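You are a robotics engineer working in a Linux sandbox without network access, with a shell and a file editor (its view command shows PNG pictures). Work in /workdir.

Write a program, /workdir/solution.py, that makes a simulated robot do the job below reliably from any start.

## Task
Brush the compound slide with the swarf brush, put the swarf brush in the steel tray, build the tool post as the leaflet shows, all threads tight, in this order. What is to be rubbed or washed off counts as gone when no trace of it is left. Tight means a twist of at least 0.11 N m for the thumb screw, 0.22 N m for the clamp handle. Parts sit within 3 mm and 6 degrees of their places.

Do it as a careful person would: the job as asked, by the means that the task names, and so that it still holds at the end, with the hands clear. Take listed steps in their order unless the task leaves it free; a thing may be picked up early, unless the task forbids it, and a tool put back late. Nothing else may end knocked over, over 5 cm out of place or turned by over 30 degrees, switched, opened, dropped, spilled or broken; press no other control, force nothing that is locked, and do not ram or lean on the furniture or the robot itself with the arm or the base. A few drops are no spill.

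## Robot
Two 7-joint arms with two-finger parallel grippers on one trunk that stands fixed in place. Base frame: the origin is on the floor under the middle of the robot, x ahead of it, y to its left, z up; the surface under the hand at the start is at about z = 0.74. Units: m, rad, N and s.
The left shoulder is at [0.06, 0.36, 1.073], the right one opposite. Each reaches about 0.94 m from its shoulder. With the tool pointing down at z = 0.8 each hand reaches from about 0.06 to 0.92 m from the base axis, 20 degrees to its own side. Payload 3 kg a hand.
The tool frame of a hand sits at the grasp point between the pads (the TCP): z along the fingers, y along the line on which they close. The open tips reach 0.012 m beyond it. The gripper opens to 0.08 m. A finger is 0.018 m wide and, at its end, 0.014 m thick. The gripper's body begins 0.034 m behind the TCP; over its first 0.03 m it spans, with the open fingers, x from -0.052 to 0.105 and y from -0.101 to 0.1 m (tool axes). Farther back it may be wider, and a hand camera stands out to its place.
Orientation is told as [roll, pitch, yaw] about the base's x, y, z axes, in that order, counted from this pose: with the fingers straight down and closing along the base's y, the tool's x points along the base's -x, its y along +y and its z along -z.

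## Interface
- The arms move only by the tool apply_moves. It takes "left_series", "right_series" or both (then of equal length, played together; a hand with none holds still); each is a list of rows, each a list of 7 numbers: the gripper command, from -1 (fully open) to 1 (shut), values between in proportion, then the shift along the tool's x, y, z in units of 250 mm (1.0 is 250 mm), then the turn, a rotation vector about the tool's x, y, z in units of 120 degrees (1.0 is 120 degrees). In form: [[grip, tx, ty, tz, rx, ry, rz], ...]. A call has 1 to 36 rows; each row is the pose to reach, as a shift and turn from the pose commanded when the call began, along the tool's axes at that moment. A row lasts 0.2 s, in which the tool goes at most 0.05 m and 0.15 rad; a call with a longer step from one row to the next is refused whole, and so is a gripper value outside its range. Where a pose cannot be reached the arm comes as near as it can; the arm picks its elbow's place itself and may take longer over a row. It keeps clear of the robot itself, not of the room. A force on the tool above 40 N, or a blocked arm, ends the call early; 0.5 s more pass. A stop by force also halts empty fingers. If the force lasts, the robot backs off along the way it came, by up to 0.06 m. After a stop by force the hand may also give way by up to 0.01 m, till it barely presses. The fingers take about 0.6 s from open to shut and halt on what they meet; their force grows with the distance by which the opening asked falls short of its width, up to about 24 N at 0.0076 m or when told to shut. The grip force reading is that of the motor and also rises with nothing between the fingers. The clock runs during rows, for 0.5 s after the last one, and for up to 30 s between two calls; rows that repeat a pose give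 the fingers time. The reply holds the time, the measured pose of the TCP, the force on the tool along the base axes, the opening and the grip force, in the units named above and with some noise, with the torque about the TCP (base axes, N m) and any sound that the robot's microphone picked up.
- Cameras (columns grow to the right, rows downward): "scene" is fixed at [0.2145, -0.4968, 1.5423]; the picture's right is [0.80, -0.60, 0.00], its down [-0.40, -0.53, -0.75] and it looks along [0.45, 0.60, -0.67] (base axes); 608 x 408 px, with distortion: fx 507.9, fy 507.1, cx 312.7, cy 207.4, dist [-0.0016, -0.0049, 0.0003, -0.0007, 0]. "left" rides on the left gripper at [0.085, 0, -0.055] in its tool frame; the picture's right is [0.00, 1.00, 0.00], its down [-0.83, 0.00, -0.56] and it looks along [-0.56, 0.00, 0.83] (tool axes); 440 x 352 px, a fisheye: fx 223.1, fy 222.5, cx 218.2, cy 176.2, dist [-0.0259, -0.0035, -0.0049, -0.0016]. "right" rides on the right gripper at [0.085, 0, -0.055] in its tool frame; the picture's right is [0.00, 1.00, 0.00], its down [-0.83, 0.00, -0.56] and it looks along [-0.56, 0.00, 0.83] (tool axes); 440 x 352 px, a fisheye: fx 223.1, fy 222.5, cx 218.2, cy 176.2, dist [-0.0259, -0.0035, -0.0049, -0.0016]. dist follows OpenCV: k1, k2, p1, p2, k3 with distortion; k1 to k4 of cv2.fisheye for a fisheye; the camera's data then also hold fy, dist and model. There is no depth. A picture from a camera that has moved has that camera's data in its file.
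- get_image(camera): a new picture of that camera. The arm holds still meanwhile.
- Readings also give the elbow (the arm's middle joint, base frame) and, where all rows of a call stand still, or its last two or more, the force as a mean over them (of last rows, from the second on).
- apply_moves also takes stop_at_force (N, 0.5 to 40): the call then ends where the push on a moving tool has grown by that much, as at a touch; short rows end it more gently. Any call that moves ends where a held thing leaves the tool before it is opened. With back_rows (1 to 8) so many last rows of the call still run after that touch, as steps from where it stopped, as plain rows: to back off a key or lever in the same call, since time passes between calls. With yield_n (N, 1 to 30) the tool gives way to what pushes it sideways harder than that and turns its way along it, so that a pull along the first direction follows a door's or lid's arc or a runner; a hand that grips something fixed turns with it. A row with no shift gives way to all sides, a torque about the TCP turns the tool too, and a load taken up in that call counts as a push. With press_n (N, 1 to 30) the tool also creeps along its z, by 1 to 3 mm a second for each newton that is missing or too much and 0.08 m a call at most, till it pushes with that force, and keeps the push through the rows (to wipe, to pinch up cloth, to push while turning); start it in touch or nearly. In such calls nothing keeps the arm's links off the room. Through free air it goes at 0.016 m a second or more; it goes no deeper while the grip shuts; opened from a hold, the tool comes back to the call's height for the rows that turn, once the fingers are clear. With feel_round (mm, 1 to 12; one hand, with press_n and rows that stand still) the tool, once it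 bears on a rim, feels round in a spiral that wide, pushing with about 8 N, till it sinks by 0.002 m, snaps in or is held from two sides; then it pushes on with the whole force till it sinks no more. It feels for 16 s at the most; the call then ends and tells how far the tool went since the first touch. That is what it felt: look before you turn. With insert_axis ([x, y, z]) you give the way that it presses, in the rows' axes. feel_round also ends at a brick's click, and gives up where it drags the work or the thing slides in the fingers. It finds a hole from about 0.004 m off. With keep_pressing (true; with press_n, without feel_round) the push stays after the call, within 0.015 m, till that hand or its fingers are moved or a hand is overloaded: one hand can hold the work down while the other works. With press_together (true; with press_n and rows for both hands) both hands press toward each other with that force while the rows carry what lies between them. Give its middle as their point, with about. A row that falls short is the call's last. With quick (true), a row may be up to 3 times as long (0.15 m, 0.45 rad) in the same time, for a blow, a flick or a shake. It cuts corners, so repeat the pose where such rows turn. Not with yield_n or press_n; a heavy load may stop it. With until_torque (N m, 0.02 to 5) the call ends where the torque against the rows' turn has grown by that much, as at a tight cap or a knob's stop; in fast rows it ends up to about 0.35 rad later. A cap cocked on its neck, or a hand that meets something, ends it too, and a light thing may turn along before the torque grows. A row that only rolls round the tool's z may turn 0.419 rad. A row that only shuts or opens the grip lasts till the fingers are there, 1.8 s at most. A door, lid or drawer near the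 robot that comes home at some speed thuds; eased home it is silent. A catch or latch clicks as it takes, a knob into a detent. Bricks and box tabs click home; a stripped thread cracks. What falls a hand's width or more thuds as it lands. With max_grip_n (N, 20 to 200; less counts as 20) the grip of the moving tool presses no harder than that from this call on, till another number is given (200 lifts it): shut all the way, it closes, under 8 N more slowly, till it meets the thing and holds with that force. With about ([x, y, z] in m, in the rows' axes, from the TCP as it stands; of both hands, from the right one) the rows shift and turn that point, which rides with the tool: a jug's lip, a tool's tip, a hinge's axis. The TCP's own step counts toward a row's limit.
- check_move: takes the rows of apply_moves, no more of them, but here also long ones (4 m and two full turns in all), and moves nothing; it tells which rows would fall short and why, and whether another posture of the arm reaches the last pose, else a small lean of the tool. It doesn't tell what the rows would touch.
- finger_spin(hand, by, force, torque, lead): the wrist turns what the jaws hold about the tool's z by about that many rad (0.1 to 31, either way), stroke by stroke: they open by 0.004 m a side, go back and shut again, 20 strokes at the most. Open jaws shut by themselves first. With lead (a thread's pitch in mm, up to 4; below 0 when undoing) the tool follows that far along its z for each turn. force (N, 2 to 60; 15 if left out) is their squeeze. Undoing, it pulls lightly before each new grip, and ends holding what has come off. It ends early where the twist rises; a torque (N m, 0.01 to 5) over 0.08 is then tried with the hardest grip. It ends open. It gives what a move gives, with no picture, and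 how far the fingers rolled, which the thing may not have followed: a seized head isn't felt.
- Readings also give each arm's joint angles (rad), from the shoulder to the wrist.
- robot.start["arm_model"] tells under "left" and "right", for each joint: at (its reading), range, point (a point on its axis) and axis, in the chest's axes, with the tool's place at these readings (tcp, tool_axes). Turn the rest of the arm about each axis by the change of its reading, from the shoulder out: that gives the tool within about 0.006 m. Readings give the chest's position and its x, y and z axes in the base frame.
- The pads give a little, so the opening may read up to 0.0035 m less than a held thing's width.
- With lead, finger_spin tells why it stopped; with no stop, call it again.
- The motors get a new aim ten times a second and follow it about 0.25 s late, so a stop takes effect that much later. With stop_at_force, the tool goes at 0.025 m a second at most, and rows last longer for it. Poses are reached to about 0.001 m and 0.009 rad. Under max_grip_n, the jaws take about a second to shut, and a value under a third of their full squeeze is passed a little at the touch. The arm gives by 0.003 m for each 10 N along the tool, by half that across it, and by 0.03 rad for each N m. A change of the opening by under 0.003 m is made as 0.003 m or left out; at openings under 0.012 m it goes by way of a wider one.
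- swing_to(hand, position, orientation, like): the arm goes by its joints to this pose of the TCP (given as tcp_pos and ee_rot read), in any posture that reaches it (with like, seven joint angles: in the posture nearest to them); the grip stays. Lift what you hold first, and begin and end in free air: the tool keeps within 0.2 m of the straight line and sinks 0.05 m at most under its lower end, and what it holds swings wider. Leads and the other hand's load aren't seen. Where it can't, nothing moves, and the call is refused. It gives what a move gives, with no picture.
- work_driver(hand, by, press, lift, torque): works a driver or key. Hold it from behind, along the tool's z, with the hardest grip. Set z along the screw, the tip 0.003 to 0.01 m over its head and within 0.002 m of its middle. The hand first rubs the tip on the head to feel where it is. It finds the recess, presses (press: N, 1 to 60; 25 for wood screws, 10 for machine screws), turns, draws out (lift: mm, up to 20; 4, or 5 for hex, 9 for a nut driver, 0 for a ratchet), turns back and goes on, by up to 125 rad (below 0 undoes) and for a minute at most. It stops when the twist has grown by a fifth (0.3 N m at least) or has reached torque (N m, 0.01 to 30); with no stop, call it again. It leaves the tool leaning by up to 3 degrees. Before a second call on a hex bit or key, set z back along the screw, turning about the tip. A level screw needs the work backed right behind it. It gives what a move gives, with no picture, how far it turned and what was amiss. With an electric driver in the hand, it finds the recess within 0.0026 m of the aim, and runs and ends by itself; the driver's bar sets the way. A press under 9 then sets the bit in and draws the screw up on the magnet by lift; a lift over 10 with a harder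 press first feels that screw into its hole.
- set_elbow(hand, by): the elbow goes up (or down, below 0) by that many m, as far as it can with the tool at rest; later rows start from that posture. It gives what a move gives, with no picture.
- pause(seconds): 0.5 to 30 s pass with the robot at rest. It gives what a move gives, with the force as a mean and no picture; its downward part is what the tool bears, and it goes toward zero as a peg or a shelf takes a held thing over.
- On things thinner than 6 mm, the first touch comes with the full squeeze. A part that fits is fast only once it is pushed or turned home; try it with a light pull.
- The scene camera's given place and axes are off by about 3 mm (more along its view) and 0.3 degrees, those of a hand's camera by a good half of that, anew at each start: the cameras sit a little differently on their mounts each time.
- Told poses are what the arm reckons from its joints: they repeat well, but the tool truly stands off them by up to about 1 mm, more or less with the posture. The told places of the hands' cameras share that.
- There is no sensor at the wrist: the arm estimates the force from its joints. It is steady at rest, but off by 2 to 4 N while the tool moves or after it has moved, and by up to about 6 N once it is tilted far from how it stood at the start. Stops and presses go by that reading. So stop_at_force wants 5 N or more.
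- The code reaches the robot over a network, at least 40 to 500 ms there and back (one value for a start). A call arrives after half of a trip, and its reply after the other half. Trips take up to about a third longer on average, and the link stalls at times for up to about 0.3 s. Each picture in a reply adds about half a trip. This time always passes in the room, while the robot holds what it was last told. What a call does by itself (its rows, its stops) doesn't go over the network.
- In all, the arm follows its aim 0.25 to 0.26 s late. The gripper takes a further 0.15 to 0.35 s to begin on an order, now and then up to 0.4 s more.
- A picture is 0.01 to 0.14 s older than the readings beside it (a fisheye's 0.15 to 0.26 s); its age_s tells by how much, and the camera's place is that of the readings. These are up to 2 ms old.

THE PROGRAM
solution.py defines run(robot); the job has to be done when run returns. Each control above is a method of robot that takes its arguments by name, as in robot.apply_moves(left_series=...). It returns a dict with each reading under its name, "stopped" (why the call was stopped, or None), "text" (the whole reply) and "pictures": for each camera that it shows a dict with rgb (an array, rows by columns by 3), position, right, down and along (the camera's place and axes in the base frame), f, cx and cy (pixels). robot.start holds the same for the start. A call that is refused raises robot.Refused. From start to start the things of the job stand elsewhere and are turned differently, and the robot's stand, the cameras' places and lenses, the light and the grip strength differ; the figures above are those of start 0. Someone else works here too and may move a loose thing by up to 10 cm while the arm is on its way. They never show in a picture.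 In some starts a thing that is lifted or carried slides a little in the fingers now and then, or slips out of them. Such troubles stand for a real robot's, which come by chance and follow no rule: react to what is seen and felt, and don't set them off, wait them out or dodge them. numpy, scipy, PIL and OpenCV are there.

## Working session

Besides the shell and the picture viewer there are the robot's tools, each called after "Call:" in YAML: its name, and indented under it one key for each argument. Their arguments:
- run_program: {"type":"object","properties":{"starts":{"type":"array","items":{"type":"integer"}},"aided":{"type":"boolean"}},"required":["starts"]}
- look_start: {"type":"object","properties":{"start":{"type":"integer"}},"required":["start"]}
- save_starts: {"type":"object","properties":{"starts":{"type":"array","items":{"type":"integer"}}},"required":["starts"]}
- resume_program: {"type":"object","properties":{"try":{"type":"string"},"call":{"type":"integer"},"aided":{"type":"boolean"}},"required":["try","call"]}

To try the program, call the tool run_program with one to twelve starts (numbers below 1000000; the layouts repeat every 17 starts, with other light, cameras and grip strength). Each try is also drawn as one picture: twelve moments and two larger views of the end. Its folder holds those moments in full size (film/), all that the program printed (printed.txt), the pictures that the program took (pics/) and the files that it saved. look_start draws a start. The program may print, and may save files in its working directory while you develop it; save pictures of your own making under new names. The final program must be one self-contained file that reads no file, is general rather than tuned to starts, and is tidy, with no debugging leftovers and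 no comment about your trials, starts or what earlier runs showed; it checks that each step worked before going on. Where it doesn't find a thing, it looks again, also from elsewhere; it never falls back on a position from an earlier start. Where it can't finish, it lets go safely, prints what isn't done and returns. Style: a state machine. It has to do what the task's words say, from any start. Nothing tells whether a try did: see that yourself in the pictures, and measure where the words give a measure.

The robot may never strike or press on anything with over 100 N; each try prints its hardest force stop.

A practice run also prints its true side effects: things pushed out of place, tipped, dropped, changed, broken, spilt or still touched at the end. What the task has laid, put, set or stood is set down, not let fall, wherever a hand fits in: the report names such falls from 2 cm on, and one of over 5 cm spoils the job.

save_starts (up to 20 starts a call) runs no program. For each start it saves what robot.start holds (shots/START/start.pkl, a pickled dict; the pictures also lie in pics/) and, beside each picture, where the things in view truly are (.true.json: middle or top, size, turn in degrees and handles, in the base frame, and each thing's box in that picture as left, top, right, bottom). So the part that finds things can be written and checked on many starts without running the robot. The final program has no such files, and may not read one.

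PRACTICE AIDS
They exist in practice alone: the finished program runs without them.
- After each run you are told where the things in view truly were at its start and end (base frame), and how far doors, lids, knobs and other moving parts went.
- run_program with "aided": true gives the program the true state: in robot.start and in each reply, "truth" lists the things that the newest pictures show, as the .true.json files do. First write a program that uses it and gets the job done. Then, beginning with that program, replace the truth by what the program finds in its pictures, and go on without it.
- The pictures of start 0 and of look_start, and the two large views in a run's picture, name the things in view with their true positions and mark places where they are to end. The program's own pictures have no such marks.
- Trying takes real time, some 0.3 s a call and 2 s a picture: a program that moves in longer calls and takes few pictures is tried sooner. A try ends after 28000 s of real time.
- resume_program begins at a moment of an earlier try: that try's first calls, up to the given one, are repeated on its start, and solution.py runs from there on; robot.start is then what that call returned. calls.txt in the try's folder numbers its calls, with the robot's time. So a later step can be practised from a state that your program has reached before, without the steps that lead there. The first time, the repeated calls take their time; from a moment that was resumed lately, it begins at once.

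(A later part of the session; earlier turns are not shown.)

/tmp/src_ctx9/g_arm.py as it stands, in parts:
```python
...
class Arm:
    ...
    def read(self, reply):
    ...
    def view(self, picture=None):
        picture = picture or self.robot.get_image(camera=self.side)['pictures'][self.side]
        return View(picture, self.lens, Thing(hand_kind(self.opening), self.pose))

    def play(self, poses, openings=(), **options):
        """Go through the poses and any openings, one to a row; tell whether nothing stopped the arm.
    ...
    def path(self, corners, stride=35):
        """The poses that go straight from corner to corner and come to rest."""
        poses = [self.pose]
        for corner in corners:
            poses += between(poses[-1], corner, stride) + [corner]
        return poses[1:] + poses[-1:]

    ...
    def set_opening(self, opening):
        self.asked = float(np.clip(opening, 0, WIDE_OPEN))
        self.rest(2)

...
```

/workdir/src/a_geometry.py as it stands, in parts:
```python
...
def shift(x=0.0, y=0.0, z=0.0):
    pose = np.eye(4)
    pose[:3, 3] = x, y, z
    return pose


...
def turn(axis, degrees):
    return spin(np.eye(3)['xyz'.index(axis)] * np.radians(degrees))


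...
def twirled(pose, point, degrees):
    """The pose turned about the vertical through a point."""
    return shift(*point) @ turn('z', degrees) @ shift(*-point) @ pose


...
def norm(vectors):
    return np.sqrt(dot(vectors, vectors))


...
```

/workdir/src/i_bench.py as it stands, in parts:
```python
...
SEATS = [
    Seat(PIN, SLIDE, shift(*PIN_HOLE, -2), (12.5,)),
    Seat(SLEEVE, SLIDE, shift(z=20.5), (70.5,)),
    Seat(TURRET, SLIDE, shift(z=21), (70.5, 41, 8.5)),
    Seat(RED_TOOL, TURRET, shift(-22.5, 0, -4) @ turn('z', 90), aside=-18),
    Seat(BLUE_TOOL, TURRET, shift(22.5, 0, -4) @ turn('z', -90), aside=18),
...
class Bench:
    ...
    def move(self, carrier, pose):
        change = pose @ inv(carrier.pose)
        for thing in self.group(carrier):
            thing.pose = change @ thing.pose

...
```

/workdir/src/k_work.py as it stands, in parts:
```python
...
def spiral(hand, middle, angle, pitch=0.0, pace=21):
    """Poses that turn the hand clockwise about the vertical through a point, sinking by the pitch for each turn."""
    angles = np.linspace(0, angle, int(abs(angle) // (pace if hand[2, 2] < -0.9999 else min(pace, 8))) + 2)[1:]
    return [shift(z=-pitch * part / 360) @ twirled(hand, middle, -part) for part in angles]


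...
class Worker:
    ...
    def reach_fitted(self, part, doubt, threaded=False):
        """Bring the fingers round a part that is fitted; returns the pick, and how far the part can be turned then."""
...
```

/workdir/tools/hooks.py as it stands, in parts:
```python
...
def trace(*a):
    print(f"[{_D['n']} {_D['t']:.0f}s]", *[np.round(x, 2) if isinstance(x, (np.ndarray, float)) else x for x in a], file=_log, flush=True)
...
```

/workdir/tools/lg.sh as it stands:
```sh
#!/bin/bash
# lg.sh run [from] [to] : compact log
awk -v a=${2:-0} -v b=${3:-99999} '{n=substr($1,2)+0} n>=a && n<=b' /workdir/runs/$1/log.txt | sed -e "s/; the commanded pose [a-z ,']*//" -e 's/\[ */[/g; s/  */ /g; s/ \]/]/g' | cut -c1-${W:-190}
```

```bash
cd /workdir; cat /tmp/x4.py; echo -----; W=230 tools/lg.sh 030_start5 556 | grep -v "torque grew" | sed "s/, '', \[('comp.*//" | head -90
```

```text
def _yaw(arm, t):
    arm.view(); c = t.place
    xs = [x for x in _D['truth'] if x['name'] == t.kind.name]
    x = min(xs, key=lambda x: norm(np.array(x['centre']) * 1000 - c)) if xs else {}
    rest = [(y['name'][:8], y['centre'], y['yaw']) for y in _D['truth'] if y['name'] in ('tool turret', 'red turning tool', 'compound slide')]
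    return x.get('yaw'), x.get('centre'), x.get('now', ''), rest

def _stair(pick, part, start, shut, n, first):
    arm, level, hist = pick.arm, first, []
    for i in range(n):
        arm.follow([start] * 3, 4, [pick.opening] * 2 + [0 if shut else pick.opening])
        free = arm.play([twirled(start, part.place, -a) for a in (7, 14, 21)], until_torque=level)
        hist.append((round(level, 3), not free)); level = max(level + (-0.015 if free else 0.015) * (2 if i < 5 else 1), 0.02)
    arm.set_opening(pick.opening)
    trace('STAIR', part.kind.name, 'shut' if shut else 'open', np.mean([h[0] for h in hist[5:]]).round(3), ' '.join(f"{l}{'*' if s else ''}" for l, s in hist))

def _spins(pick, part, start, cases):
    arm = pick.arm
    for k in cases:
        arm.asked = pick.opening; arm.move(start)
        try:
            r = arm.robot.finger_spin(hand=arm.side, **k); arm.aim = None; arm.read(r)
            trace('SPIN', k, notes(r['text']), 'rolled', heading(arm.pose @ inv(start)), 'open', arm.opening, _yaw(arm, part))
        except arm.robot.Refused as e: trace('refused', e)

def _screw_test(self):
    seat = next(s for s in SEATS if s.kind is SCREW); screw = self.bench.fitted[seat]
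    pick, run = self.plan_grip(screw, self.doubt, threaded=True); arm = pick.arm
    self.reach(arm, pick.hand, pick.opening)
    trace('YAW0', _yaw(arm, screw))
    mid = twirled(pick.hand, screw.place, -25)
    arm.move(twirled(pick.hand, screw.place, -60)); arm.set_opening(0); arm.move(pick.hand)
    trace('undone 60', _yaw(arm, screw))
    for k in range(3):
        for a in range(10, 61, 10):
            arm.move(twirled(pick.hand, screw.place, -a)); trace('step', k * 60 + a, arm.torque[2], _yaw(arm, screw))
        arm.set_opening(pick.opening); trace('opened', _yaw(arm, screw)); arm.move(pick.hand); arm.set_opening(0)
    arm.set_opening(pick.opening); arm.move(mid)
    _stair(pick, screw, mid, False, 25, 0.1)
    _stair(pick, screw, mid, True, 25, 0.24)
    trace('after stair', _yaw(arm, screw))
    arm.move(pick.hand); angle = 0
    for k in range(3):
        self.grip_anew(pick, screw, angle); angle, _ = self.stroke(arm, screw, run, 1); trace('fast', _yaw(arm, screw))
    arm.set_opening(pick.opening)
    _spins(pick, screw, mid, [dict(by=0.4, force=24, torque=t, lead=1.25) for t in (0.11, 0.15, 0.2, 0.26, 0.35)] + [dict(by=-0.4, force=60, lead=-1.25)] * 2
           + [dict(by=0.4, force=f, lead=1.25) for f in (4, 4, 4, 8, 8, 15, 15, 24, 24)])
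    self.let_go(arm, pick.opening)

def _clamp(self):
    seat, handle = self.unproven; arm = self.arms[0]; self.use(arm)
    terrain = self.bench.terrain()
    def at(angle, turned): return shift(*point_in(shift(*handle.place) @ turn('z', angle), (42, 0, 21 - 1.8 * turned))) @ turn('y', -12) @ DOWN
    h0 = heading(handle.pose); total = (3.72 - self.turned[seat]) * 360
    arm.set_opening(0); first = at(h0 + 50, 0)
    arm.travel(arm.raised(first, terrain), terrain); arm.move(first)
    ok = arm.play([at(h0 + 24 - a, max(a, 0) / 360) for a in np.arange(-20, total, 6.5)], stop_at_force=12)
    trace('cranked', ok, arm.stopped, arm.force, _yaw(arm, handle))
    arm.move(shift(z=40) @ arm.pose); arm.set_opening(60)
    y = _yaw(arm, handle)[0]
    handle.pose = twirled(handle.pose, handle.place, y - h0); self.turned[seat] = 3.72
    self.prove_from(arm)
    pick, run = self.plan_grip(handle, self.doubt, threaded=True); arm = pick.arm
    self.reach(arm, pick.hand, pick.opening); arm.set_opening(0)
    for a in range(10, 151, 10):
        arm.move(twirled(pick.hand, handle.place, -a)); t = _yaw(arm, handle); trace('step', a, arm.torque[2], t)
        if (t[0] - (y - a) + 180) % 360 - 180 > 12: break
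    arm.set_opening(pick.opening); t = _yaw(arm, handle); trace('opened', t)
    start = twirled(pick.hand, handle.place, t[0] - y + 10); arm.move(start)
    _stair(pick, handle, start, True, 14, 0.28)
    trace('after stair', _yaw(arm, handle))
    _spins(pick, handle, start, [dict(by=0.4, force=24, torque=t, lead=1.75) for t in (0.22, 0.3)])
    self.let_go(arm, pick.opening)
    handle.pose = twirled(handle.pose, handle.place, _yaw(arm, handle)[0] - heading(handle.pose))
    terrain = self.bench.terrain()
    hand = handle.pose @ shift(70, 29, 26) @ turn('y', -18) @ DOWN @ shift(z=-4)
    arm.travel(arm.raised(hand, terrain, 30), terrain); arm.set_opening(0); arm.move(hand)
    a = 0
    while a < 70:
        a += 0.5 if a < 15 else 1.5
        p = twirled(hand, handle.place, -a); arm.play([p] * 2, stop_at_force=35)
        f = arm.force @ p[:3, 1]
        trace('push', a, heading(arm.pose @ inv(hand)), 'F', f, 'give', (arm.pose - p)[:3, 3] @ p[:3, 1], _yaw(arm, handle), notes(arm.text) if 'crack' in arm.text else '')
        if f > 28: break
    arm.move(twirled(hand, handle.place, -a + 12)); trace('backed', arm.force, _yaw(arm, handle))
    arm.move(shift(z=40) @ arm.pose); arm.robot.pause(seconds=20); trace('waited', _yaw(arm, handle))
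    return State.DONE

def experiment(job):
    job.run()
Job.clamp = _clamp
SEATS[:] = [s for i, s in enumerate(SEATS) if i not in (4, 6, 7, 8)]
-----
[556 1172s] after stair (19.0, [0.801, 0.146, 0.868]
[558 1186s] !! the twist at the wrist rose to the torque asked for fingers rolled: 0.017 | strokes: 2 | stopped: the twist at the wrist rose to the torque asked for
[559 1186s] SPIN {'by': 0.4, 'force': 24, 'torque': 0.22, 'lead': 1.75} fingers rolled: 0.017 | strokes: 2 | stopped: the twist at the wrist rose to the torque asked for rolled -4.33 open 42.0 (19.0, [0.801, 0.146, 0.868], '', [('
[561 1201s] !! the twist at the wrist rose to the torque asked for fingers rolled: 0.017 | strokes: 2 | stopped: the twist at the wrist rose to the torque asked for
[562 1201s] SPIN {'by': 0.4, 'force': 24, 'torque': 0.3, 'lead': 1.75} fingers rolled: 0.017 | strokes: 2 | stopped: the twist at the wrist rose to the torque asked for rolled -6.63 open 42.0 (19.0, [0.801, 0.146, 0.868], '', [('c
[571 1215s] push 0.5 -0.38 F -0.35 give 0.37 (19.0, [0.801, 0.146, 0.868]
[573 1217s] push 1.0 -0.89 F -0.19 give 0.11 (19.0, [0.801, 0.146, 0.868]
[575 1218s] push 1.5 -1.41 F -0.19 give 0.36 (19.0, [0.801, 0.146, 0.868]
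[577 1219s] push 2.0 -1.87 F -0.21 give -0.05 (19.0, [0.801, 0.146, 0.868]
[579 1220s] push 2.5 -2.38 F -0.01 give 0.64 (19.0, [0.801, 0.146, 0.868]
[581 1222s] push 3.0 -2.9 F 0.76 give 0.29 (19.0, [0.801, 0.146, 0.868]
[583 1223s] push 3.5 -3.42 F 0.29 give -0.01 (19.0, [0.801, 0.146, 0.868]
[585 1224s] push 4.0 -3.93 F 0.43 give 0.49 (19.0, [0.801, 0.146, 0.868]
[587 1226s] push 4.5 -4.39 F 0.47 give 0.07 (19.0, [0.801, 0.146, 0.868]
[589 1227s] push 5.0 -4.91 F 0.66 give 0.13 (19.0, [0.801, 0.146, 0.868]
[591 1228s] push 5.5 -5.39 F 2.54 give 0.14 (19.0, [0.801, 0.146, 0.868]
[593 1230s] push 6.0 -5.96 F 3.25 give 0.35 (19.0, [0.801, 0.146, 0.868]
[595 1231s] push 6.5 -6.44 F 2.54 give 0.9 (19.0, [0.801, 0.146, 0.868]
[597 1232s] push 7.0 -6.95 F 2.43 give 1.35 (19.0, [0.801, 0.146, 0.868]
[599 1234s] push 7.5 -7.39 F 4.38 give 1.29 (18.0, [0.801, 0.146, 0.868]
[601 1235s] push 8.0 -7.91 F 4.45 give 1.32 (18.0, [0.801, 0.145, 0.868]
[603 1236s] push 8.5 -8.43 F 4.01 give 1.26 (17.0, [0.801, 0.145, 0.868]
[605 1238s] push 9.0 -8.79 F 4.14 give 1.29 (17.0, [0.801, 0.145, 0.868]
[607 1239s] push 9.5 -9.36 F 3.96 give 1.52 (16.0, [0.801, 0.144, 0.868]
[609 1240s] push 10.0 -9.88 F 4.26 give 1.55 (16.0, [0.801, 0.144, 0.868]
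[611 1241s] push 10.5 -10.28 F 5.08 give 1.74 (16.0, [0.801, 0.144, 0.868]
[613 1243s] push 11.0 -10.7 F 5.03 give 1.79 (15.0, [0.802, 0.144, 0.868]
[615 1244s] push 11.5 -11.33 F 5.0 give 1.63 (15.0, [0.802, 0.143, 0.868]
[617 1245s] push 12.0 -11.78 F 4.46 give 1.88 (15.0, [0.802, 0.143, 0.868]
[619 1247s] push 12.5 -12.18 F 4.82 give 1.92 (14.0, [0.802, 0.143, 0.868]
[621 1248s] push 13.0 -12.81 F 4.72 give 2.18 (14.0, [0.802, 0.143, 0.868]
[623 1249s] push 13.5 -13.18 F 3.61 give 2.44 (13.0, [0.802, 0.143, 0.868]
[625 1250s] push 14.0 -13.85 F 4.0 give 2.6 (13.0, [0.802, 0.142, 0.868]
[627 1252s] push 14.5 -14.25 F 4.84 give 2.49 (13.0, [0.802, 0.142, 0.868]
[629 1253s] push 15.0 -14.73 F 4.81 give 2.66 (12.0, [0.802, 0.142, 0.868]
[631 1254s] push 16.5 -16.32 F 6.1 give 3.78 (12.0, [0.802, 0.141, 0.868]
[633 1256s] push 18.0 -17.87 F 8.69 give 4.33 (11.0, [0.803, 0.141, 0.868]
[635 1257s] push 19.5 -19.22 F 8.65 give 4.99 (10.0, [0.803, 0.14, 0.868]
[637 1258s] push 21.0 -20.94 F 9.9 give 5.38 (9.0, [0.803, 0.14, 0.868]
[639 1260s] push 22.5 -22.21 F 10.42 give 5.87 (8.0, [0.803, 0.139, 0.868]
[641 1261s] push 24.0 -23.46 F 11.42 give 6.26 (7.0, [0.803, 0.138, 0.868]
[643 1262s] push 25.5 -25.33 F 11.51 give 6.7 (6.0, [0.803, 0.138, 0.868]
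[645 1263s] push 27.0 -26.9 F 11.8 give 6.47 (4.0, [0.803, 0.137, 0.868]
[647 1265s] push 28.5 -28.3 F 11.83 give 7.01 (3.0, [0.803, 0.136, 0.868]
[649 1266s] push 30.0 -29.55 F 12.84 give 7.57 (2.0, [0.803, 0.136, 0.868]
[651 1267s] push 31.5 -31.12 F 14.26 give 7.86 (1.0, [0.803, 0.135, 0.868]
[653 1269s] push 33.0 -32.57 F 14.51 give 8.64 (0.0, [0.803, 0.134, 0.868]
[655 1270s] push 34.5 -34.27 F 13.97 give 8.89 (-1.0, [0.803, 0.134, 0.868]
[657 1271s] push 36.0 -35.54 F 14.85 give 9.2 (-2.0, [0.803, 0.133, 0.868]
[659 1272s] push 37.5 -36.78 F 14.6 give 9.56 (-3.0, [0.803, 0.132, 0.868]
[661 1274s] push 39.0 -38.61 F 15.51 give 10.19 (-4.0, [0.803, 0.132, 0.868]
[663 1275s] push 40.5 -40.1 F 15.87 give 10.49 (-5.0, [0.803, 0.131, 0.868]
[665 1276s] push 42.0 -41.51 F 15.92 give 10.83 (-7.0, [0.803, 0.13, 0.868]
[667 1278s] push 43.5 -42.91 F 18.09 give 11.26 (-8.0, [0.803, 0.13, 0.868]
[669 1279s] push 45.0 -44.5 F 17.86 give 11.82 (-9.0, [0.803, 0.129, 0.868]
[671 1280s] push 46.5 -46.15 F 17.56 give 12.19 (-10.0, [0.803, 0.128, 0.868]
[673 1282s] push 48.0 -47.57 F 18.14 give 12.35 (-11.0, [0.803, 0.128, 0.868]
[675 1283s] push 49.5 -48.83 F 18.92 give 12.76 (-12.0, [0.802, 0.127, 0.868]
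[677 1284s] push 51.0 -50.55 F 20.32 give 12.89 (-13.0, [0.802, 0.126, 0.868]
[679 1286s] push 52.5 -51.95 F 20.71 give 13.43 (-14.0, [0.802, 0.126, 0.868]
[681 1287s] push 54.0 -53.22 F 22.22 give 13.41 (-15.0, [0.802, 0.125, 0.868]
[683 1288s] push 55.5 -54.73 F 23.97 give 13.87 (-16.0, [0.802, 0.124, 0.868]
[685 1289s] push 57.0 -56.19 F 20.86 give 12.7 (-18.0, [0.801, 0.123, 0.868]
[687 1291s] push 58.5 -57.83 F 19.29 give 13.15 (-19.0, [0.801, 0.123, 0.868]
[689 1292s] push 60.0 -59.07 F 19.99 give 13.54 (-20.0, [0.801, 0.122, 0.868]
[691 1293s] push 61.5 -60.73 F 21.02 give 13.66 (-21.0, [0.8, 0.122, 0.868]
[693 1294s] push 63.0 -62.12 F 21.88 give 13.66 (-22.0, [0.8, 0.121, 0.869]
[695 1296s] push 64.5 -63.92 F 21.5 give 13.95 (-23.0, [0.799, 0.12, 0.869]
[697 1297s] push 66.0 -65.15 F 22.23 give 13.97 (-24.0, [0.799, 0.119, 0.869]
[699 1298s] push 67.5 -66.6 F 23.41 give 14.88 (-25.0, [0.797, 0.118, 0.871]
[701 1300s] push 69.0 -68.32 F 24.33 give 14.7 (-26.0, [0.797, 0.117, 0.871]
[703 1301s] push 70.5 -69.77 F 24.65 give 14.79 (-27.0, [0.795, 0.116, 0.871]
[704 1303s] SETBACK the left arm was held up: it fell short
[704 1303s] ==== RECOVER clamp handle real 1020s
[706 1306s] ==== SURVEY clamp handle real 1028s
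[736 1365s] confirm compound slide 0.62 0.49 [-0.07 -1.64 -0. -0. 0. -0.55]
[736 1365s] truth compound slide err [0.1 1.4 0.3] tilt 0/0 yaw 90/-90.0 z 0.803 
[736 1365s] seat clamp handle 0.52 0.23 [0.25 -0.44 -0.39 0.63 -0.34 -0.52]
[736 1365s] truth clamp handle err [1.8 26. 0.4] tilt 1/0 yaw 18/-27.0 z 0.868 
[736 1365s] confirm tray 0.66 0.77 [-0.31 -0.9 0. 0. -0.01 -0.02]
[736 1365s] truth tray err [-1. -0.4 -0.] tilt 0/0 yaw 180/-90.0 z 0.764 
[736 1365s] confirm compound slide 0.62 0.22 [-0.18 -0.06 -0. -0.01 -0. -0.11]
[736 1365s] truth compound slide err [-0.1 1.4 0.3] tilt 0/0 yaw 90/-90.0 z 0.803 
[736 1365s] confirm swarf brush 0.66 0.72 [-0.22 -0.89 -0.24 0.3 -0.14 0.12]
[736 1365s] truth swarf brush err [-1. 0.7 0.7] tilt 1/1 yaw -90/-90.0 z 0.768 
[736 1365s] confirm blue tool 0.77 0.81 [-0.21 -0.68 0.01 0.03 -0.01 -0.04]
[736 1365s] truth blue tool err [0. 0.1 0.2] tilt 0/0 yaw -0/-90.0 z 0.768 
[736 1365s] confirm thumb screw 0.8 0.62 [-0.54 -0.62 -0. -0.01 0. 0.22]
[736 1365s] truth thumb screw err [0.3 0.7 0.] tilt 80/80 yaw -11/-142.0 z 0.762 
[736 1365s] confirm thumb screw 0.68 0.39 [0.19 -0.28 -0. 0. -0.01 0.07]
```

```bash
cd /workdir; W=260 tools/lg.sh 029_start5 | grep -v "torque grew" | sed "s/, '', \[('.*//" | grep -v "truth\|confirm" | head -70
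```

```text
[360 0s] plan stroke left 2.01 tilt 0.01 run 90 opening 27.2 [-0. 0. 3.] 180.0
[364 787s] reached [0.22 1.09 -0.25]
[365 787s] YAW0 (164.0, [0.748, 0.157, 0.825]
[369 794s] undone 60 (-133.0, [0.747, 0.156, 0.825]
[371 796s] step 10 -0.19 (-142.0, [0.747, 0.156, 0.825]
[373 798s] step 20 -0.24 (-152.0, [0.747, 0.156, 0.825]
[375 799s] step 30 -0.27 (-162.0, [0.747, 0.156, 0.825]
[377 801s] step 40 -0.04 (-171.0, [0.747, 0.156, 0.825]
[379 803s] step 50 -0.07 (179.0, [0.747, 0.156, 0.825]
[381 804s] step 60 -0.14 (169.0, [0.748, 0.156, 0.825]
[383 807s] opened (169.0, [0.748, 0.156, 0.825]
[387 814s] step 70 -0.02 (159.0, [0.747, 0.156, 0.825]
[389 815s] step 80 -0.03 (149.0, [0.748, 0.156, 0.826]
[391 817s] step 90 -0.11 (140.0, [0.748, 0.157, 0.826]
[393 819s] step 100 -0.05 (130.0, [0.748, 0.157, 0.826]
[395 820s] step 110 0.02 (122.0, [0.748, 0.157, 0.826]
[397 822s] step 120 -0.05 (122.0, [0.748, 0.157, 0.826]
[399 825s] opened (123.0, [0.749, 0.158, 0.825]
[403 831s] step 130 0.09 (123.0, [0.749, 0.157, 0.825]
[405 833s] step 140 -0.09 (123.0, [0.749, 0.156, 0.825]
[407 834s] step 150 0.13 (123.0, [0.749, 0.156, 0.825]
[409 836s] step 160 -0.03 (125.0, [0.748, 0.156, 0.825]
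[411 838s] step 170 -0.14 (124.0, [0.748, 0.156, 0.825]
[413 840s] step 180 0.05 (124.0, [0.747, 0.156, 0.825]
[415 842s] opened (125.0, [0.747, 0.156, 0.825]
[470 915s] STAIR thumb screw open 0.08 0.1* 0.13* 0.16 0.13 0.1 0.07 0.055* 0.07 0.055* 0.07 0.055* 0.07 0.055* 0.07* 0.085* 0.1 0.085 0.07* 0.085* 0.1* 0.115 0.1 0.085 0.07 0.055*
[521 1002s] STAIR thumb screw shut 0.2 0.24* 0.27 0.24 0.21* 0.24 0.21* 0.225 0.21* 0.225 0.21 0.195* 0.21 0.195 0.18 0.165* 0.18 0.165* 0.18* 0.195* 0.21 0.195 0.18* 0.195 0.18* 0.195*
[522 1002s] after stair (123.0, [0.748, 0.157, 0.825]
[524 1006s] grip thumb screw 17.1 [-1. 2.3 -0.6]
[525 1007s] stroke thumb screw 1 90 90.18 torque [0.12 -0.12 -0.17] force [1.9 0.1 -0.7] None
[526 1007s] fast (123.0, [0.748, 0.157, 0.825]
[527 1010s] grip thumb screw 17.1 [-0.3 2.7 -2.1]
[528 1012s] stroke thumb screw 1 90 90.18 torque [-0.12 -0.14 -0.08] force [1.8 1.4 -3.1] None
[529 1012s] fast (123.0, [0.748, 0.157, 0.825]
[530 1015s] grip thumb screw 17.1 [-0.4 2.6 -2.2]
[531 1017s] stroke thumb screw 1 90 90.3 torque [-0.1 -0.14 -0.03] force [1. 0.3 -1.5] None
[532 1017s] fast (122.0, [0.748, 0.157, 0.825]
[535 1034s] !! the twist at the wrist rose to the torque asked for fingers rolled: 0.035 | strokes: 2 | stopped: the twist at the wrist rose to the torque asked for
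[536 1034s] SPIN {'by': 0.4, 'force': 24, 'torque': 0.11, 'lead': 1.25} fingers rolled: 0.035 | strokes: 2 | stopped: the twist at the wrist rose to the torque asked for rolled -2.97 open 28.3 (124.0, [0.748, 0.157, 0.825]
[538 1049s] !! the twist at the wrist rose to the torque asked for fingers rolled: 0.262 | strokes: 2 | stopped: the twist at the wrist rose to the torque asked for
[539 1049s] SPIN {'by': 0.4, 'force': 24, 'torque': 0.15, 'lead': 1.25} fingers rolled: 0.262 | strokes: 2 | stopped: the twist at the wrist rose to the torque asked for rolled -23.77 open 28.3 (123.0, [0.749, 0.157, 0.825]
[542 1058s] SPIN {'by': 0.4, 'force': 24, 'torque': 0.2, 'lead': 1.25} fingers rolled: 0.401 | strokes: 1 rolled -22.74 open 28.3 (122.0, [0.749, 0.157, 0.825]
[545 1066s] SPIN {'by': 0.4, 'force': 24, 'torque': 0.26, 'lead': 1.25} fingers rolled: 0.401 | strokes: 1 rolled -23.08 open 28.3 (122.0, [0.749, 0.158, 0.825]
[548 1074s] SPIN {'by': 0.4, 'force': 24, 'torque': 0.35, 'lead': 1.25} fingers rolled: 0.401 | strokes: 1 rolled -22.85 open 28.3 (123.0, [0.748, 0.157, 0.825]
[551 1089s] SPIN {'by': -0.4, 'force': 60, 'lead': -1.25} fingers rolled: -0.401 | strokes: 2 rolled 21.95 open 28.0 (143.0, [0.747, 0.155, 0.825]
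[554 1097s] SPIN {'by': -0.4, 'force': 60, 'lead': -1.25} fingers rolled: -0.401 | strokes: 1 rolled 23.1 open 28.0 (165.0, [0.747, 0.156, 0.825]
[557 1105s] SPIN {'by': 0.4, 'force': 4, 'lead': 1.25} fingers rolled: 0.401 | strokes: 1 rolled -22.97 open 28.3 (142.0, [0.748, 0.156, 0.825]
[560 1113s] SPIN {'by': 0.4, 'force': 4, 'lead': 1.25} fingers rolled: 0.401 | strokes: 1 rolled -22.85 open 28.3 (125.0, [0.748, 0.157, 0.825]
[563 1121s] SPIN {'by': 0.4, 'force': 4, 'lead': 1.25} fingers rolled: 0.401 | strokes: 1 rolled -22.74 open 28.3 (123.0, [0.748, 0.157, 0.825]
[566 1129s] SPIN {'by': 0.4, 'force': 8, 'lead': 1.25} fingers rolled: 0.401 | strokes: 1 rolled -23.08 open 28.3 (123.0, [0.748, 0.157, 0.825]
[569 1137s] SPIN {'by': 0.4, 'force': 8, 'lead': 1.25} fingers rolled: 0.401 | strokes: 1 rolled -22.68 open 28.3 (123.0, [0.748, 0.157, 0.825]
[572 1145s] SPIN {'by': 0.4, 'force': 15, 'lead': 1.25} fingers rolled: 0.401 | strokes: 1 rolled -23.25 open 28.3 (123.0, [0.748, 0.157, 0.825]
[575 1153s] SPIN {'by': 0.4, 'force': 15, 'lead': 1.25} fingers rolled: 0.401 | strokes: 1 rolled -22.45 open 28.3 (123.0, [0.748, 0.157, 0.825]
[578 1161s] SPIN {'by': 0.4, 'force': 24, 'lead': 1.25} fingers rolled: 0.401 | strokes: 1 rolled -22.91 open 28.3 (122.0, [0.748, 0.157, 0.825]
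[581 1176s] SPIN {'by': 0.4, 'force': 24, 'lead': 1.25} fingers rolled: 0.401 | strokes: 2 rolled -22.16 open 28.3 (123.0, [0.748, 0.157, 0.825]
[583 1179s] ==== ORIENT thrust washer real 1999s
[583 1179s] Traceback (most recent call last):
 File "solution.py", line 2326, in run
 job.orient = lambda: State[name]; globals().get('experiment', Job.run)(job)
 ~~~~~~~~~~~~~~~~~~~~~~~~~~~~~~~~~~~~^^^^^
 File "solution.py", line 2425, in experiment
 job.run()
 ~~~~~~~^^
 File "solution.py", line 2015, in run
 enter(self, state)
 ~~~~~^^^^^^^^^^^^^
 File "solution.py", line 2319, in enter
 with open(f"state{_D['n']:04d}.pkl", 'wb') as f: _P(f).dump((job.__dict__, state.name))
 ~~~~~~~~~~^^^^^^^^^^^^^^^^^^^^^^^^^^^^
AttributeError: Can't get local object 'run.<locals>.<lambda>'
```

```bash
cd /workdir; cat tools/build.py; cat src/e_hand.py; cat src/b_things.py
```

```text
"""build.py [final | <run folder> <call>]"""
import sys,glob,re
src=''.join(open(f).read() for f in sorted(glob.glob('/workdir/src/[a-y]_*.py')))
if sys.argv[1:2]==['final']:
    src=re.sub(r'(?m)^ *(trace|seen|offered|enter|swarfed)\(.*\n','',src)
else:
    res=f"'/workdir/runs/{sys.argv[1]}/state{int(sys.argv[2]):04d}.pkl'" if len(sys.argv)>2 and sys.argv[1]!='-' else 'None'
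    src+=open('/workdir/tools/hooks.py').read()+f'RESUME={res}\n'+(open(sys.argv[3]).read() if len(sys.argv)>3 else '')
compile(src,'solution.py','exec'); open('/workdir/solution.py','w').write(src); print(len(src.split('\n')),'lines')


# ---------------------------------------------------------------- the gripper, in its tool frame

WIDE_OPEN = 80.0
BACK_OFF = 28
PAD_MIDDLE, PAD_HALF = np.array([0, 2.9]), np.array([8.5, 8.5])
PADS = Kind('pads', [block((-8.6, 8.6), (40.3 * side, 49.4 * side), (-6.2, 9.4), 'hand') for side in (-1, 1)], 2)
HOUSING = [block((-20.5, 20.5), (-101, 101), (-107, -34), 'hand'), block((-52, -20), (-15, 15), (-78, -45), 'hand')]
CAMERA = block((-13, 13), (-15, 15), (-28, 0), 'hand').moved(shift(85, 0, -55) @ turn('y', -34))
BODY = Kind('hand', HOUSING + [
    CAMERA, CAMERA.moved(shift(z=-BACK_OFF)), post((-125, -109), 90, 'hand'),
    block((-30, 30), (-12, 12), (-10, 0), 'hand').moved(shift(52, 0, -77) @ turn('y', -19))], 11)
BODY_POINTS = np.vstack([BODY.skin[0][BODY.skin[1][:, 2] > -1], BODY.creases[BODY.creases[:, 2:, 2].max(1) > 0.5, 0]])


def hand_kind(opening):
    """What a hand's own camera sees of it."""
    shapes, inner = list(HOUSING), opening / 2
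    for side in (-1, 1):
        slant = block((-9, 9), (-6, 6), (-15, 15), 'hand').moved(shift(0, side * (inner + 14), -14) @ turn('x', 35 * side))
        shapes += [block((-9, 9), (side * inner, side * (inner + 14)), (-9, 12.2), 'hand'), slant,
                   block((-10, 10), (side * (inner + 10), side * (inner + 27)), (-34, -24), 'hand')]
    return Kind('hand', shapes)


def finger_points(shut, opened):
    """Points round the room that the fingers need to come in along z and to go between two openings."""
    inner, outer = shut / 2 + 1, opened / 2 + 14
    profile = [(y, 12.2) for y in np.linspace(inner, outer, 5)] + [(inner, z) for z in (4, -4, -12, -23)]
    profile += [(outer + wider, z) for wider, z in ((0, 6), (0, -1), (4, -8), (9, -15), (13, -23), (13, -30))]
    points = [(x, y, z) for x in (-9, -3, 3, 9) for y, z in profile]
    points += itertools.product((-9, 9), (inner + 5, inner + 10), (6, 0, -6, -13, -21))
    return np.vstack([points, np.multiply(points, (1, -1, 1))])


# ---------------------------------------------------------------- the things of the job

@dataclass(eq=False)
class Kind:
    """The build of one sort of thing, in its own frame: z up when it stands as it is meant to.

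    It rests on a flat top at the tilts in rests, and may be met at those in leans; a tilt is about y, or a
    pair about y and x. It looks the same again after a turn of repeat about z, which is 0 for round things.
    """
    name: str
    shapes: list
    spacing: float = 3.0
    rests: tuple = (0,)
    leans: tuple = ()
    repeat: float = 360

    @cached_property
    def creases(self):
        """The sharp edges, without those where a shape runs flush into another of its look."""
        kept = []
        for shape in self.shapes:
            rows, alike = shape.creases(self.spacing), [other for other in self.shapes if other.look == shape.look]
            points, _, first, second = rows.transpose(1, 0, 2)
            ahead, left, right = (np.min([other.distance(points + 0.3 * way) for other in alike], 0) < 0
                                  for way in (first + second, first - second, second - first))
            kept.append(rows[ahead | ~(left | right) | (dot(first, second) > 0.5)])
        return np.concatenate(kept)

    @cached_property
    def skin(self):
        """Surface points, their normals and the look at each."""
        patches = [shape.skin(self.spacing) for shape in self.shapes]
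        looks = np.concatenate([shape.looks_at(rows[:, 0]) for shape, rows in zip(self.shapes, patches)])
        points, normals = np.concatenate(patches).transpose(1, 0, 2)
        bare = np.min([shape.distance(points + 0.3 * unit(normals)) for shape in self.shapes], 0) > 0
        return points[bare], normals[bare], looks[bare]

    @cached_property
    def radius(self):
        return max(norm(shape.corners()).max() for shape in self.shapes)


@dataclass(eq=False)
class Thing:
    kind: Kind
    pose: np.ndarray

    @property
    def place(self):
        return self.pose[:3, 3]

    def shapes(self):
        return [shape.moved(self.pose) for shape in self.kind.shapes]

    def outline(self, eye):
        """Rows of point, tangent and two normals along all lines that may show as edges."""
        eye = point_in(inv(self.pose), eye)
        rows = np.concatenate([self.kind.creases] + [s.limbs(eye, self.kind.spacing) for s in self.kind.shapes])
        rows = rows @ self.pose[:3, :3].T
        rows[:, 0] += self.place
        return rows


def board_shapes():
    shapes = [block((-140, 140), (-360, 360), (-15, 0), 'board'),
              block((-99, -71), (-125.6, 34.4), (0, 15.5), 'fixture', [(*at, 4.1) for at in RACK_HOLES]),
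              block((-99, -71), (-169.6, -141.6), (0, 7.5), 'fixture', [(*PIN_STAND, 4.2)]),
              post((0, 9), 5.7, 'fixture', at=HANDLE_PEG)]
    shapes += [post((0, 8), 5.1, 'fixture', at=at) for at in PEGS]
    for x, y in itertools.product((-1, 1), repeat=2):
        shapes += [block((25 + 14 * x, 25 + 44 * x), (-10.3 + 74 * y, -10.3 + 84 * y), (0, 5.5), 'fixture'),
                   block((25 + 34 * x, 25 + 44 * x), (-10.3 + 54 * y, -10.3 + 74 * y), (0, 5.5), 'fixture')]
    for (x, y), along in itertools.product(((35, 231.5), (40, -200.3)), (-25, 25)):
        shapes.append(block((x + along - 4, x + along + 4), (y - 13, y + 13), (0, 7), 'fixture'))
    return shapes + [block((-105.5, -64.5), (y - 4, y + 4), (0, 6), 'fixture') for y in (122, 227)]


def turning_tool(colour):
    return Kind(f'{colour} tool', [block((-52, 44), (-6, 6), (-6, 6), colour),
                                   block((44, 56), (-5, 6), (-6, 5), 'tip')], 4)


RACK_HOLES = [(-85, 20.4), (-85, -23.6), (-85, -67.6), (-85, -111.6)]
PIN_STAND = (-85, -155.6)
PEGS = [(-85, -205.6), (-85, -257.8), (-85, -312.6)]
HANDLE_PEG = (21.3, -275.2)
HANDLE_BALL = (70, 0, 26)
PIN_HOLE = (-19, -19)
SCREW_HOLES = [(22.5, 22.5), (-22.5, -22.5), (22.5, -22.5), (-22.5, 22.5)]
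TABLE_TOP = -15

TABLE = Kind('table', [block((-200, 400), (-800, 800), (-50, TABLE_TOP), 'table')], 50)
LEAFLET = Kind('leaflet', [block((-211, 211), (0, 302), (-2, 0), 'paper').moved(foot @ turn('x', 62))
                           for foot in (turn('z', -90), shift(284) @ turn('z', 90))], 12)
BOARD = Kind('board', board_shapes(), 7)
TRAY = Kind('tray', [block((-136, 136), (-37, 37), (0, 4), 'tray')]
            + [block((-130, 130), (34 * side, 37 * side), (4, 18), 'tray') for side in (-1, 1)]
            + [block((133 * side, 136 * side), (-31, 31), (4, 18), 'tray') for side in (-1, 1)], 8, repeat=180)
SLIDE = Kind('compound slide', [
    block((-105, 45), (-35, 35), (-13, 0), 'slide', [(*PIN_HOLE, 4.2)]),
    block((-101, 41), (-30.5, 30.5), (-26, -13), 'dark'),
    post((0, 70.5), 6, 'chrome'),
    rod((-105, 0, -12), (-121.5, 0, -12), 12, 'chrome'),
    block((-135, -129), (-29, 29), (-16.5, -7.5), 'chrome'),
    rod((-135, 22.3, -12), (-165, 22.3, -12), 4, 'chrome')], 5)
BRUSH = Kind('swarf brush', [
    block((-104, 6), (-4.6, 4.6), (-5, 5), 'green'),
    *flanks([(-104, 4.6), (-86, 9.7), (-41, 7), (-13, 8.2), (6, 17.6)], (-5, 5), 'green'),
    block((6, 19), (-17.6, 17.6), (-5, 5), 'green'),
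    block((19, 46), (-18.5, 18.5), (-7, 7), 'ferrule'),
    block((46, 98), (-18, 18), (-6, 6), 'bristle')], 4)
PIN = Kind('index pin', [post((-10.5, 10.5), 3.6, 'chrome')], 1.6, (0, 90), (45,), 0)
SLEEVE = Kind('centre sleeve', [post((-20.5, 20.5), 9.6, 'brass', 6.4)], 3, (0, 90), (25, 65), 0)
TURRET = Kind('tool turret', [
    block((-29, 29), (-29, 29), (7, 21), 'dark', [(0, 0, 10.1)] + [(*at, 4) for at in SCREW_HOLES]),
    block((-16, 16), (-16, 16), (-10, 7), 'dark'),
    block((-29, 29), (-29, 29), (-21, -10), 'dark', [(0, 0, 10.1)])],
    4, (0,), (15,), 90)
TOOLS = RED_TOOL, BLUE_TOOL = turning_tool('red'), turning_tool('blue')
SCREW = Kind('thumb screw', [post((-5.6, 5.4), 8.7, 'chrome'), post((-35.5, -5.6), 3.6, 'dark')],
             2.5, (0, 80.2, 180), (50, 65, 95, 110), 0)
WASHER = Kind('thrust washer', [post((-1.7, 1.7), 12.8, 'brass', 6.1)], 2.5, (0,), (25, 50), 0)
COLLAR = Kind('spacing collar', [post((-6.8, 6.8), 11.6, 'chrome', 6.3)], 2.5, (0, 90), (22, 45, 68), 0)
HANDLE = Kind('clamp handle', [
    post((-18, 0), 13.7, 'dark'),
    post((0, 18), 12.1, 'dark'),
    rod((12, 0, 10.9), (62, 0, 23.2), 3.4, 'chrome'),
    ball(HANDLE_BALL, 9.7, 'dark')], 3, (), (5, 40, (0, 90), (0, -90), (-9, 90), (-9, -90)))
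LYING = ((3, 90), (3, -90))
REVERSIBLE = (PIN, SLEEVE, WASHER, COLLAR)

# Where the board's holes and pegs hold parts upright.
STANDS = {SCREW: [shift(*at, 36) for at in RACK_HOLES], PIN: [shift(*PIN_STAND, 10.5)],
          SLEEVE: [shift(*PEGS[0], 20.5)], WASHER: [shift(*PEGS[1], 8.6)], COLLAR: [shift(*PEGS[2], 7)],
          HANDLE: [shift(*HANDLE_PEG, 19)]}
```

```bash
cd /workdir; cat > /tmp/x5.py <<'EOF'
def _rel(arm, screw):
    arm.view(); c = screw.place
    xs = [x for x in _D['truth'] if x['name'] == 'thumb screw']
    x = min(xs, key=lambda x: norm((np.array(x['centre']) * 1000 - c)[:2]))
    t = next((y for y in _D['truth'] if y['name'] == 'tool turret'), {'yaw': np.nan})
    return f"rel {(x['yaw'] - t['yaw']) % 360} tur {t['yaw']} {x['centre']}"

def experiment(job):
    seat = SEATS[5]; screw = job.bench.fitted[seat]
    pick, run = job.reach_fitted(screw, job.doubt, threaded=True); arm = pick.arm; mid = screw.place
    def rel(*a): trace(*a, _rel(arm, screw), 'F', arm.force, 'T', arm.torque)
    def back(): arm.set_opening(pick.opening); arm.move(pick.hand)
    def undo(a=35):
        arm.set_opening(pick.opening); arm.move(twirled(pick.hand, mid, -a)); arm.set_opening(0); arm.move(pick.hand); arm.set_opening(pick.opening); rel('undone')
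    rel('start')
    trace([x for x in _D['truth'] if x['name'] == 'thumb screw'][0])
    r = arm.robot.apply_moves(**{f'{arm.side}_series': [[1, 0, 0, 0, 0, 0, 0]] * 3}); arm.read(r); arm.asked = 0; trace('finger force', r[f'{arm.side}_finger_force'], arm.opening, arm.force)
    for dz in (-2, -4, -6, -8, -10):
        arm.play([shift(z=dz) @ pick.hand] * 4, stop_at_force=38); trace('pushed', dz, (arm.pose - pick.hand)[:3, 3], arm.force)
        if arm.stopped or (arm.pose - pick.hand)[2, 3] < -3: break
    arm.play([shift(z=-1) @ pick.hand] * 2); back()
    for pace in (3, 8, 21, 21, 23.9):
        undo(); arm.set_opening(0); arm.play(spiral(pick.hand, mid, 90 if pace < 23 else 95, 0, pace)); t = arm.torque[2]; arm.set_opening(pick.opening); rel('pace', pace, 'held', t - arm.torque[2]); back()
    for k in range(2):
        arm.set_opening(0); arm.play(spiral(pick.hand, mid, 90, 0, 21)); arm.set_opening(pick.opening); rel('again'); back()
    for k in range(2):
        try:
            arm.set_opening(0); p = arm.aim @ arm.offset; arm.play([p @ turn('z', 45), p @ turn('z', 90), p @ turn('z', 90)], quick=True); arm.set_opening(pick.opening); rel('quick')
        except Setback as e: trace(e)
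        back()
    for k in range(6):
        arm.play(spiral(pick.hand, mid, 90, 0, 9), [0] * 20); o = arm.opening; arm.set_opening(pick.opening); rel('impact', o); back()
    undo()
    top = shift(z=16.5) @ pick.hand
    for opening in (14, 10):
        arm.move(shift(z=4) @ top); arm.set_opening(opening); arm.move(top)
        for n in (5, 10, 15, 20, 25, 30, 30) if opening == 14 else (30, 30):
            arm.play([top] * 14 + spiral(top, mid, 90, 0, 8), press_n=n); f, z = arm.force, (arm.pose - top)[2, 3]
            arm.aim = arm.told; arm.play([shift(z=12) @ arm.pose] * 3); arm.aim = arm.told; rel('top', opening, n, f, z, arm.stopped); arm.play(arm.path([shift(z=6) @ top])); arm.play(arm.path([top]));arm.play(arm.path([top]))
    arm.move(shift(z=20) @ top)
EOF
ls runs/034_start65/state07*; python3 tools/build.py 034_start65 765 /tmp/x5.py
```

```text
runs/034_start65/state0708.pkl
runs/034_start65/state0758.pkl
runs/034_start65/state0765.pkl
runs/034_start65/state0781.pkl
runs/034_start65/state0788.pkl
2506 lines
```

Call:
resume_program:
  try: "034_start65"
  call: 765
  aided: true

```text
start 65: the program ran to its end; ended at 2047 s after 192 calls; force stops 0; side effects: none; picture: runs/035_start65/film.png
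truly, at the start (base frame, m): swarf brush middle [0.66, 0.3, 0.768], turned -90.0 degrees; compound slide middle [0.77, 0.074, 0.803], turned -90.0 degrees; post tray top [0.745, 0.437, 0.759], turned -90.0 degrees; index pin middle [0.607, 0.148, 0.765], turned -80.0 degrees; centre sleeve middle [0.783, -0.242, 0.776], turned -121.0 degrees; tool turret middle [0.764, 0.255, 0.776], turned -60.0 degrees; blue turning tool middle [0.783, 0.347, 0.768], turned -90.0 degrees; red turning tool middle [0.782, -0.085, 0.768], turned 90.0 degrees; thrust washer middle [0.66, -0.143, 0.764], turned -90.0 degrees; spacing collar middle [0.672, -0.263, 0.752], turned -1.0 degrees; thumb screw middle [0.868, 0.364, 0.762], turned -123.0 degrees; thumb screw middle [0.603, 0.074, 0.758], turned 147.0 degrees; thumb screw middle [0.855, 0.198, 0.762], turned 12.0 degrees; thumb screw middle [0.681, -0.006, 0.762], turned -105.0 degrees; clamp handle middle [0.8, -0.16, 0.781], turned 0.0 degrees; green brush bristles middle [0.66, 0.199, 0.769], turned to 0.6 degrees (shut 0.0, open 50.0)
truly, at the end (base frame, m): swarf brush middle [0.718, 0.437, 0.766], turned 0.0 degrees; compound slide middle [0.77, 0.075, 0.803], turned -90.0 degrees; post tray top [0.745, 0.437, 0.759], turned -90.0 degrees; centre sleeve middle [0.771, 0.135, 0.802], turned -89.0 degrees; tool turret middle [0.771, 0.136, 0.802], turned -97.0 degrees; blue turning tool middle [0.778, 0.158, 0.798], turned -97.0 degrees; red turning tool middle [0.766, 0.114, 0.798], turned 83.0 degrees; thrust washer middle [0.66, -0.143, 0.764], turned -90.0 degrees; spacing collar middle [0.672, -0.263, 0.752], turned -1.0 degrees; thumb screw middle [0.791, 0.111, 0.825], turned 123.0 degrees; thumb screw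 middle [0.752, 0.161, 0.825], turned -164.0 degrees; thumb screw middle [0.746, 0.116, 0.825], turned 147.0 degrees; thumb screw middle [0.796, 0.156, 0.825], turned -104.0 degrees; clamp handle middle [0.802, -0.16, 0.778], turned 0.0 degrees; tool post board middle [0.745, 0.115, 0.755], turned -90.0 degrees; steel tray middle [0.745, 0.437, 0.764], turned -90.0 degrees
truly, parts that move: green brush bristles turns from 0 (shut) to 50 (open) degrees: 0.6 at the start, -18.1 to 0.6 on the way, 0.5 at the end
```

```bash
cd /workdir; W=260 tools/lg.sh 035_start65
```

```text
[765 0s] plan stroke left 3.71 tilt 0.05 run 90 opening 31.1 [-0. 0. 3.] 180.0
[770 1721s] reached [-0.44 0.21 -0.68]
[771 1721s] start rel 292.0 tur -97.0 [0.751, 0.161, 0.825] F [1.6 -2.4 -0.5] T [0.15 0.14 0.16]
[771 1721s] {'name': 'thumb screw', 'centre': [0.79, 0.111, 0.825], 'size': [0.018, 0.018, 0.042], 'yaw': 122.0, 'tilt': 0, 'foot_top_z': [0.804, 0.846]}
[772 1722s] finger force 21.4 17.0 [1.2 -2.7 -0.1]
[773 1724s] pushed -2 [-0.56 -0.35 -0.58] [-0.5 -1.7 3.4]
[774 1725s] pushed -4 [-0.46 -0.35 -0.58] [-2.4 -1.1 6.6]
[775 1727s] pushed -6 [-0.46 -0.35 -0.68] [-4.3 -0.4 10.4]
[776 1728s] pushed -8 [-0.26 -0.35 -0.78] [-5.6 0.1 13.5]
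[777 1730s] pushed -10 [-0.06 -0.35 -1.38] [-6.2 0.3 14.]
[786 1741s] undone rel 323.0 tur -96.0 [0.751, 0.16, 0.825] F [1.4 -2.1 0.3] T [0.22 0.13 0.1]
[790 1751s] pace 3 held 0.2 rel 287.0 tur -97.0 [0.751, 0.161, 0.825] F [1.5 -2.6 -0.3] T [0.31 0.1 -0.02]
[798 1764s] undone rel 319.0 tur -95.0 [0.75, 0.16, 0.825] F [-0.4 -1.6 0.6] T [0.14 -0.03 0.2]
[802 1770s] pace 8 held 0.2 rel 291.0 tur -97.0 [0.751, 0.161, 0.825] F [-0.8 -1.3 -1.3] T [0.26 -0.11 0.01]
[810 1783s] undone rel 323.0 tur -96.0 [0.751, 0.16, 0.825] F [1.3 -1.5 -0.1] T [0.17 0.1 0.05]
[814 1788s] pace 21 held 0.1 rel 293.0 tur -97.0 [0.751, 0.161, 0.825] F [0.6 -1.9 -0.7] T [0.27 0.08 0.16]
[822 1801s] undone rel 324.0 tur -96.0 [0.751, 0.16, 0.825] F [0.9 -1.4 0.3] T [0.15 0.11 0.11]
[826 1806s] pace 21 held 0.08 rel 293.0 tur -97.0 [0.752, 0.161, 0.825] F [0.7 -2.5 -0.6] T [0.21 0.11 0.09]
[834 1819s] undone rel 324.0 tur -96.0 [0.751, 0.16, 0.825] F [0.6 -2.1 0.6] T [0.21 -0.07 0.02]
[838 1823s] pace 23.9 held 0.12 rel 293.0 tur -96.0 [0.751, 0.161, 0.825] F [0.5 -0.7 -0.1] T [0.1 0.16 0.11]
[844 1833s] again rel 290.0 tur -96.0 [0.751, 0.161, 0.825] F [1.9 -1.7 -0.8] T [0.22 0.3 0.09]
[850 1842s] again rel 288.0 tur -97.0 [0.751, 0.161, 0.825] F [0. -3.2 0.6] T [0.25 -0.02 0.01]
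[853 1848s] a move was refused: row 1 steps farther than a row can; nothing moved
[856 1852s] a move was refused: row 1 steps farther than a row can; nothing moved
[861 1859s] impact 17.3 rel 285.0 tur -97.0 [0.751, 0.161, 0.825] F [1.6 -1.8 -0.1] T [0.25 -0.01 0.15]
[866 1868s] impact 17.3 rel 283.0 tur -97.0 [0.751, 0.161, 0.825] F [1.8 -1.3 -0.7] T [0.09 0.17 0.1]
[871 1877s] impact 17.3 rel 282.0 tur -97.0 [0.751, 0.161, 0.825] F [0.5 -1.1 0.] T [0.01 0.03 0.16]
[876 1886s] impact 17.3 rel 281.0 tur -97.0 [0.751, 0.161, 0.825] F [-0.5 -2.2 -0.2] T [0.08 -0.06 0.06]
[881 1896s] impact 17.3 rel 280.0 tur -97.0 [0.751, 0.161, 0.825] F [-0.1 -2.2 0.4] T [0.26 0.05 0.12]
[886 1905s] impact 17.3 rel 280.0 tur -97.0 [0.751, 0.161, 0.825] F [0.9 -2.1 -2.3] T [0.28 0.08 0.08]
[894 1918s] undone rel 291.0 tur -94.0 [0.75, 0.16, 0.825] F [1.3 -1.2 -1.] T [0.11 0.09 0.09]
[899 1929s] lag [-0.2 1.4 -3.7 0. 0. 0.]
[900 1929s] top 14 5 [-1. -2.8 3.4] -1.68 None rel 291.0 tur -95.0 [0.75, 0.16, 0.825] F [1.6 -2.4 0.] T [0.21 0.17 0.06]
[905 1942s] lag [-1.1 4.3 -7.7 0. 0. 0.]
[906 1942s] top 14 10 [-0.3 -5.5 9.6] -1.98 None rel 291.0 tur -95.0 [0.75, 0.16, 0.825] F [0.3 -1.3 -0.4] T [0.1 -0.05 -0.02]
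[911 1955s] lag [-1.1 5.3 -9.8 0. 0. 0.]
[912 1955s] top 14 15 [-1.1 -8.7 15.] -2.38 None rel 291.0 tur -95.0 [0.75, 0.16, 0.825] F [-0.3 -2. -0.7] T [0.24 -0.12 0.1]
[917 1969s] lag [-0.6 5.4 -11.6 0.01 0. -0.]
[918 1969s] top 14 20 [-2.8 -8.7 21.5] -2.18 None rel 291.0 tur -95.0 [0.75, 0.16, 0.825] F [0.1 -2.7 3.3] T [0.13 0.01 0.05]
[923 1982s] lag [-0.4 5.8 -11.8 0. 0. 0.]
[924 1982s] top 14 25 [-5. -12.2 25.5] -2.08 None rel 291.0 tur -96.0 [0.75, 0.161, 0.825] F [0.7 -5.7 8.2] T [0.01 0.05 0.06]
[925 1986s] lag [-0.86 3.35 -4.58 -0. 0. 0.]
[929 1996s] lag [-0.1 4.5 -11.9 0. 0. 0.]
[930 1996s] top 14 30 [-4. -12.5 29.8] -2.18 None rel 290.0 tur -96.0 [0.751, 0.161, 0.825] F [-0.4 -8.1 11.2] T [0.06 0.03 0.14]
[931 1999s] lag [-1.06 4.35 -7.68 0.01 0. 0.]
[935 2009s] lag [-0.1 4.9 -11.8 0. 0. 0.]
[936 2009s] top 14 30 [-3.4 -14.6 30.1] -2.18 None rel 291.0 tur -96.0 [0.751, 0.161, 0.825] F [0.6 -9.2 11.9] T [0.32 0.1 0.07]
[937 2013s] lag [-0.86 4.45 -7.68 0. 0.01 -0.]
[944 2026s] lag [-0.6 2.1 -11.7 0. 0. -0.]
[945 2026s] top 10 30 [-6.5 -8.6 29.4] -1.98 None rel 290.0 tur -96.0 [0.751, 0.161, 0.825] F [0.5 -7.1 9.7] T [0.06 0.16 0.04]
[946 2030s] lag [-0.66 3.35 -7.48 0.01 0.01 -0.]
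[950 2040s] lag [-0.6 1. -12. -0. 0. -0.]
[951 2040s] top 10 30 [-5.3 -4.9 29.9] -1.88 None rel 292.0 tur -97.0 [0.752, 0.161, 0.825] F [0.2 -8.1 10.3] T [0.12 0.05 0.23]
[952 2044s] lag [-1.06 3.95 -7.48 0. 0.01 0.]
[955 2047s] END real 3297s
```

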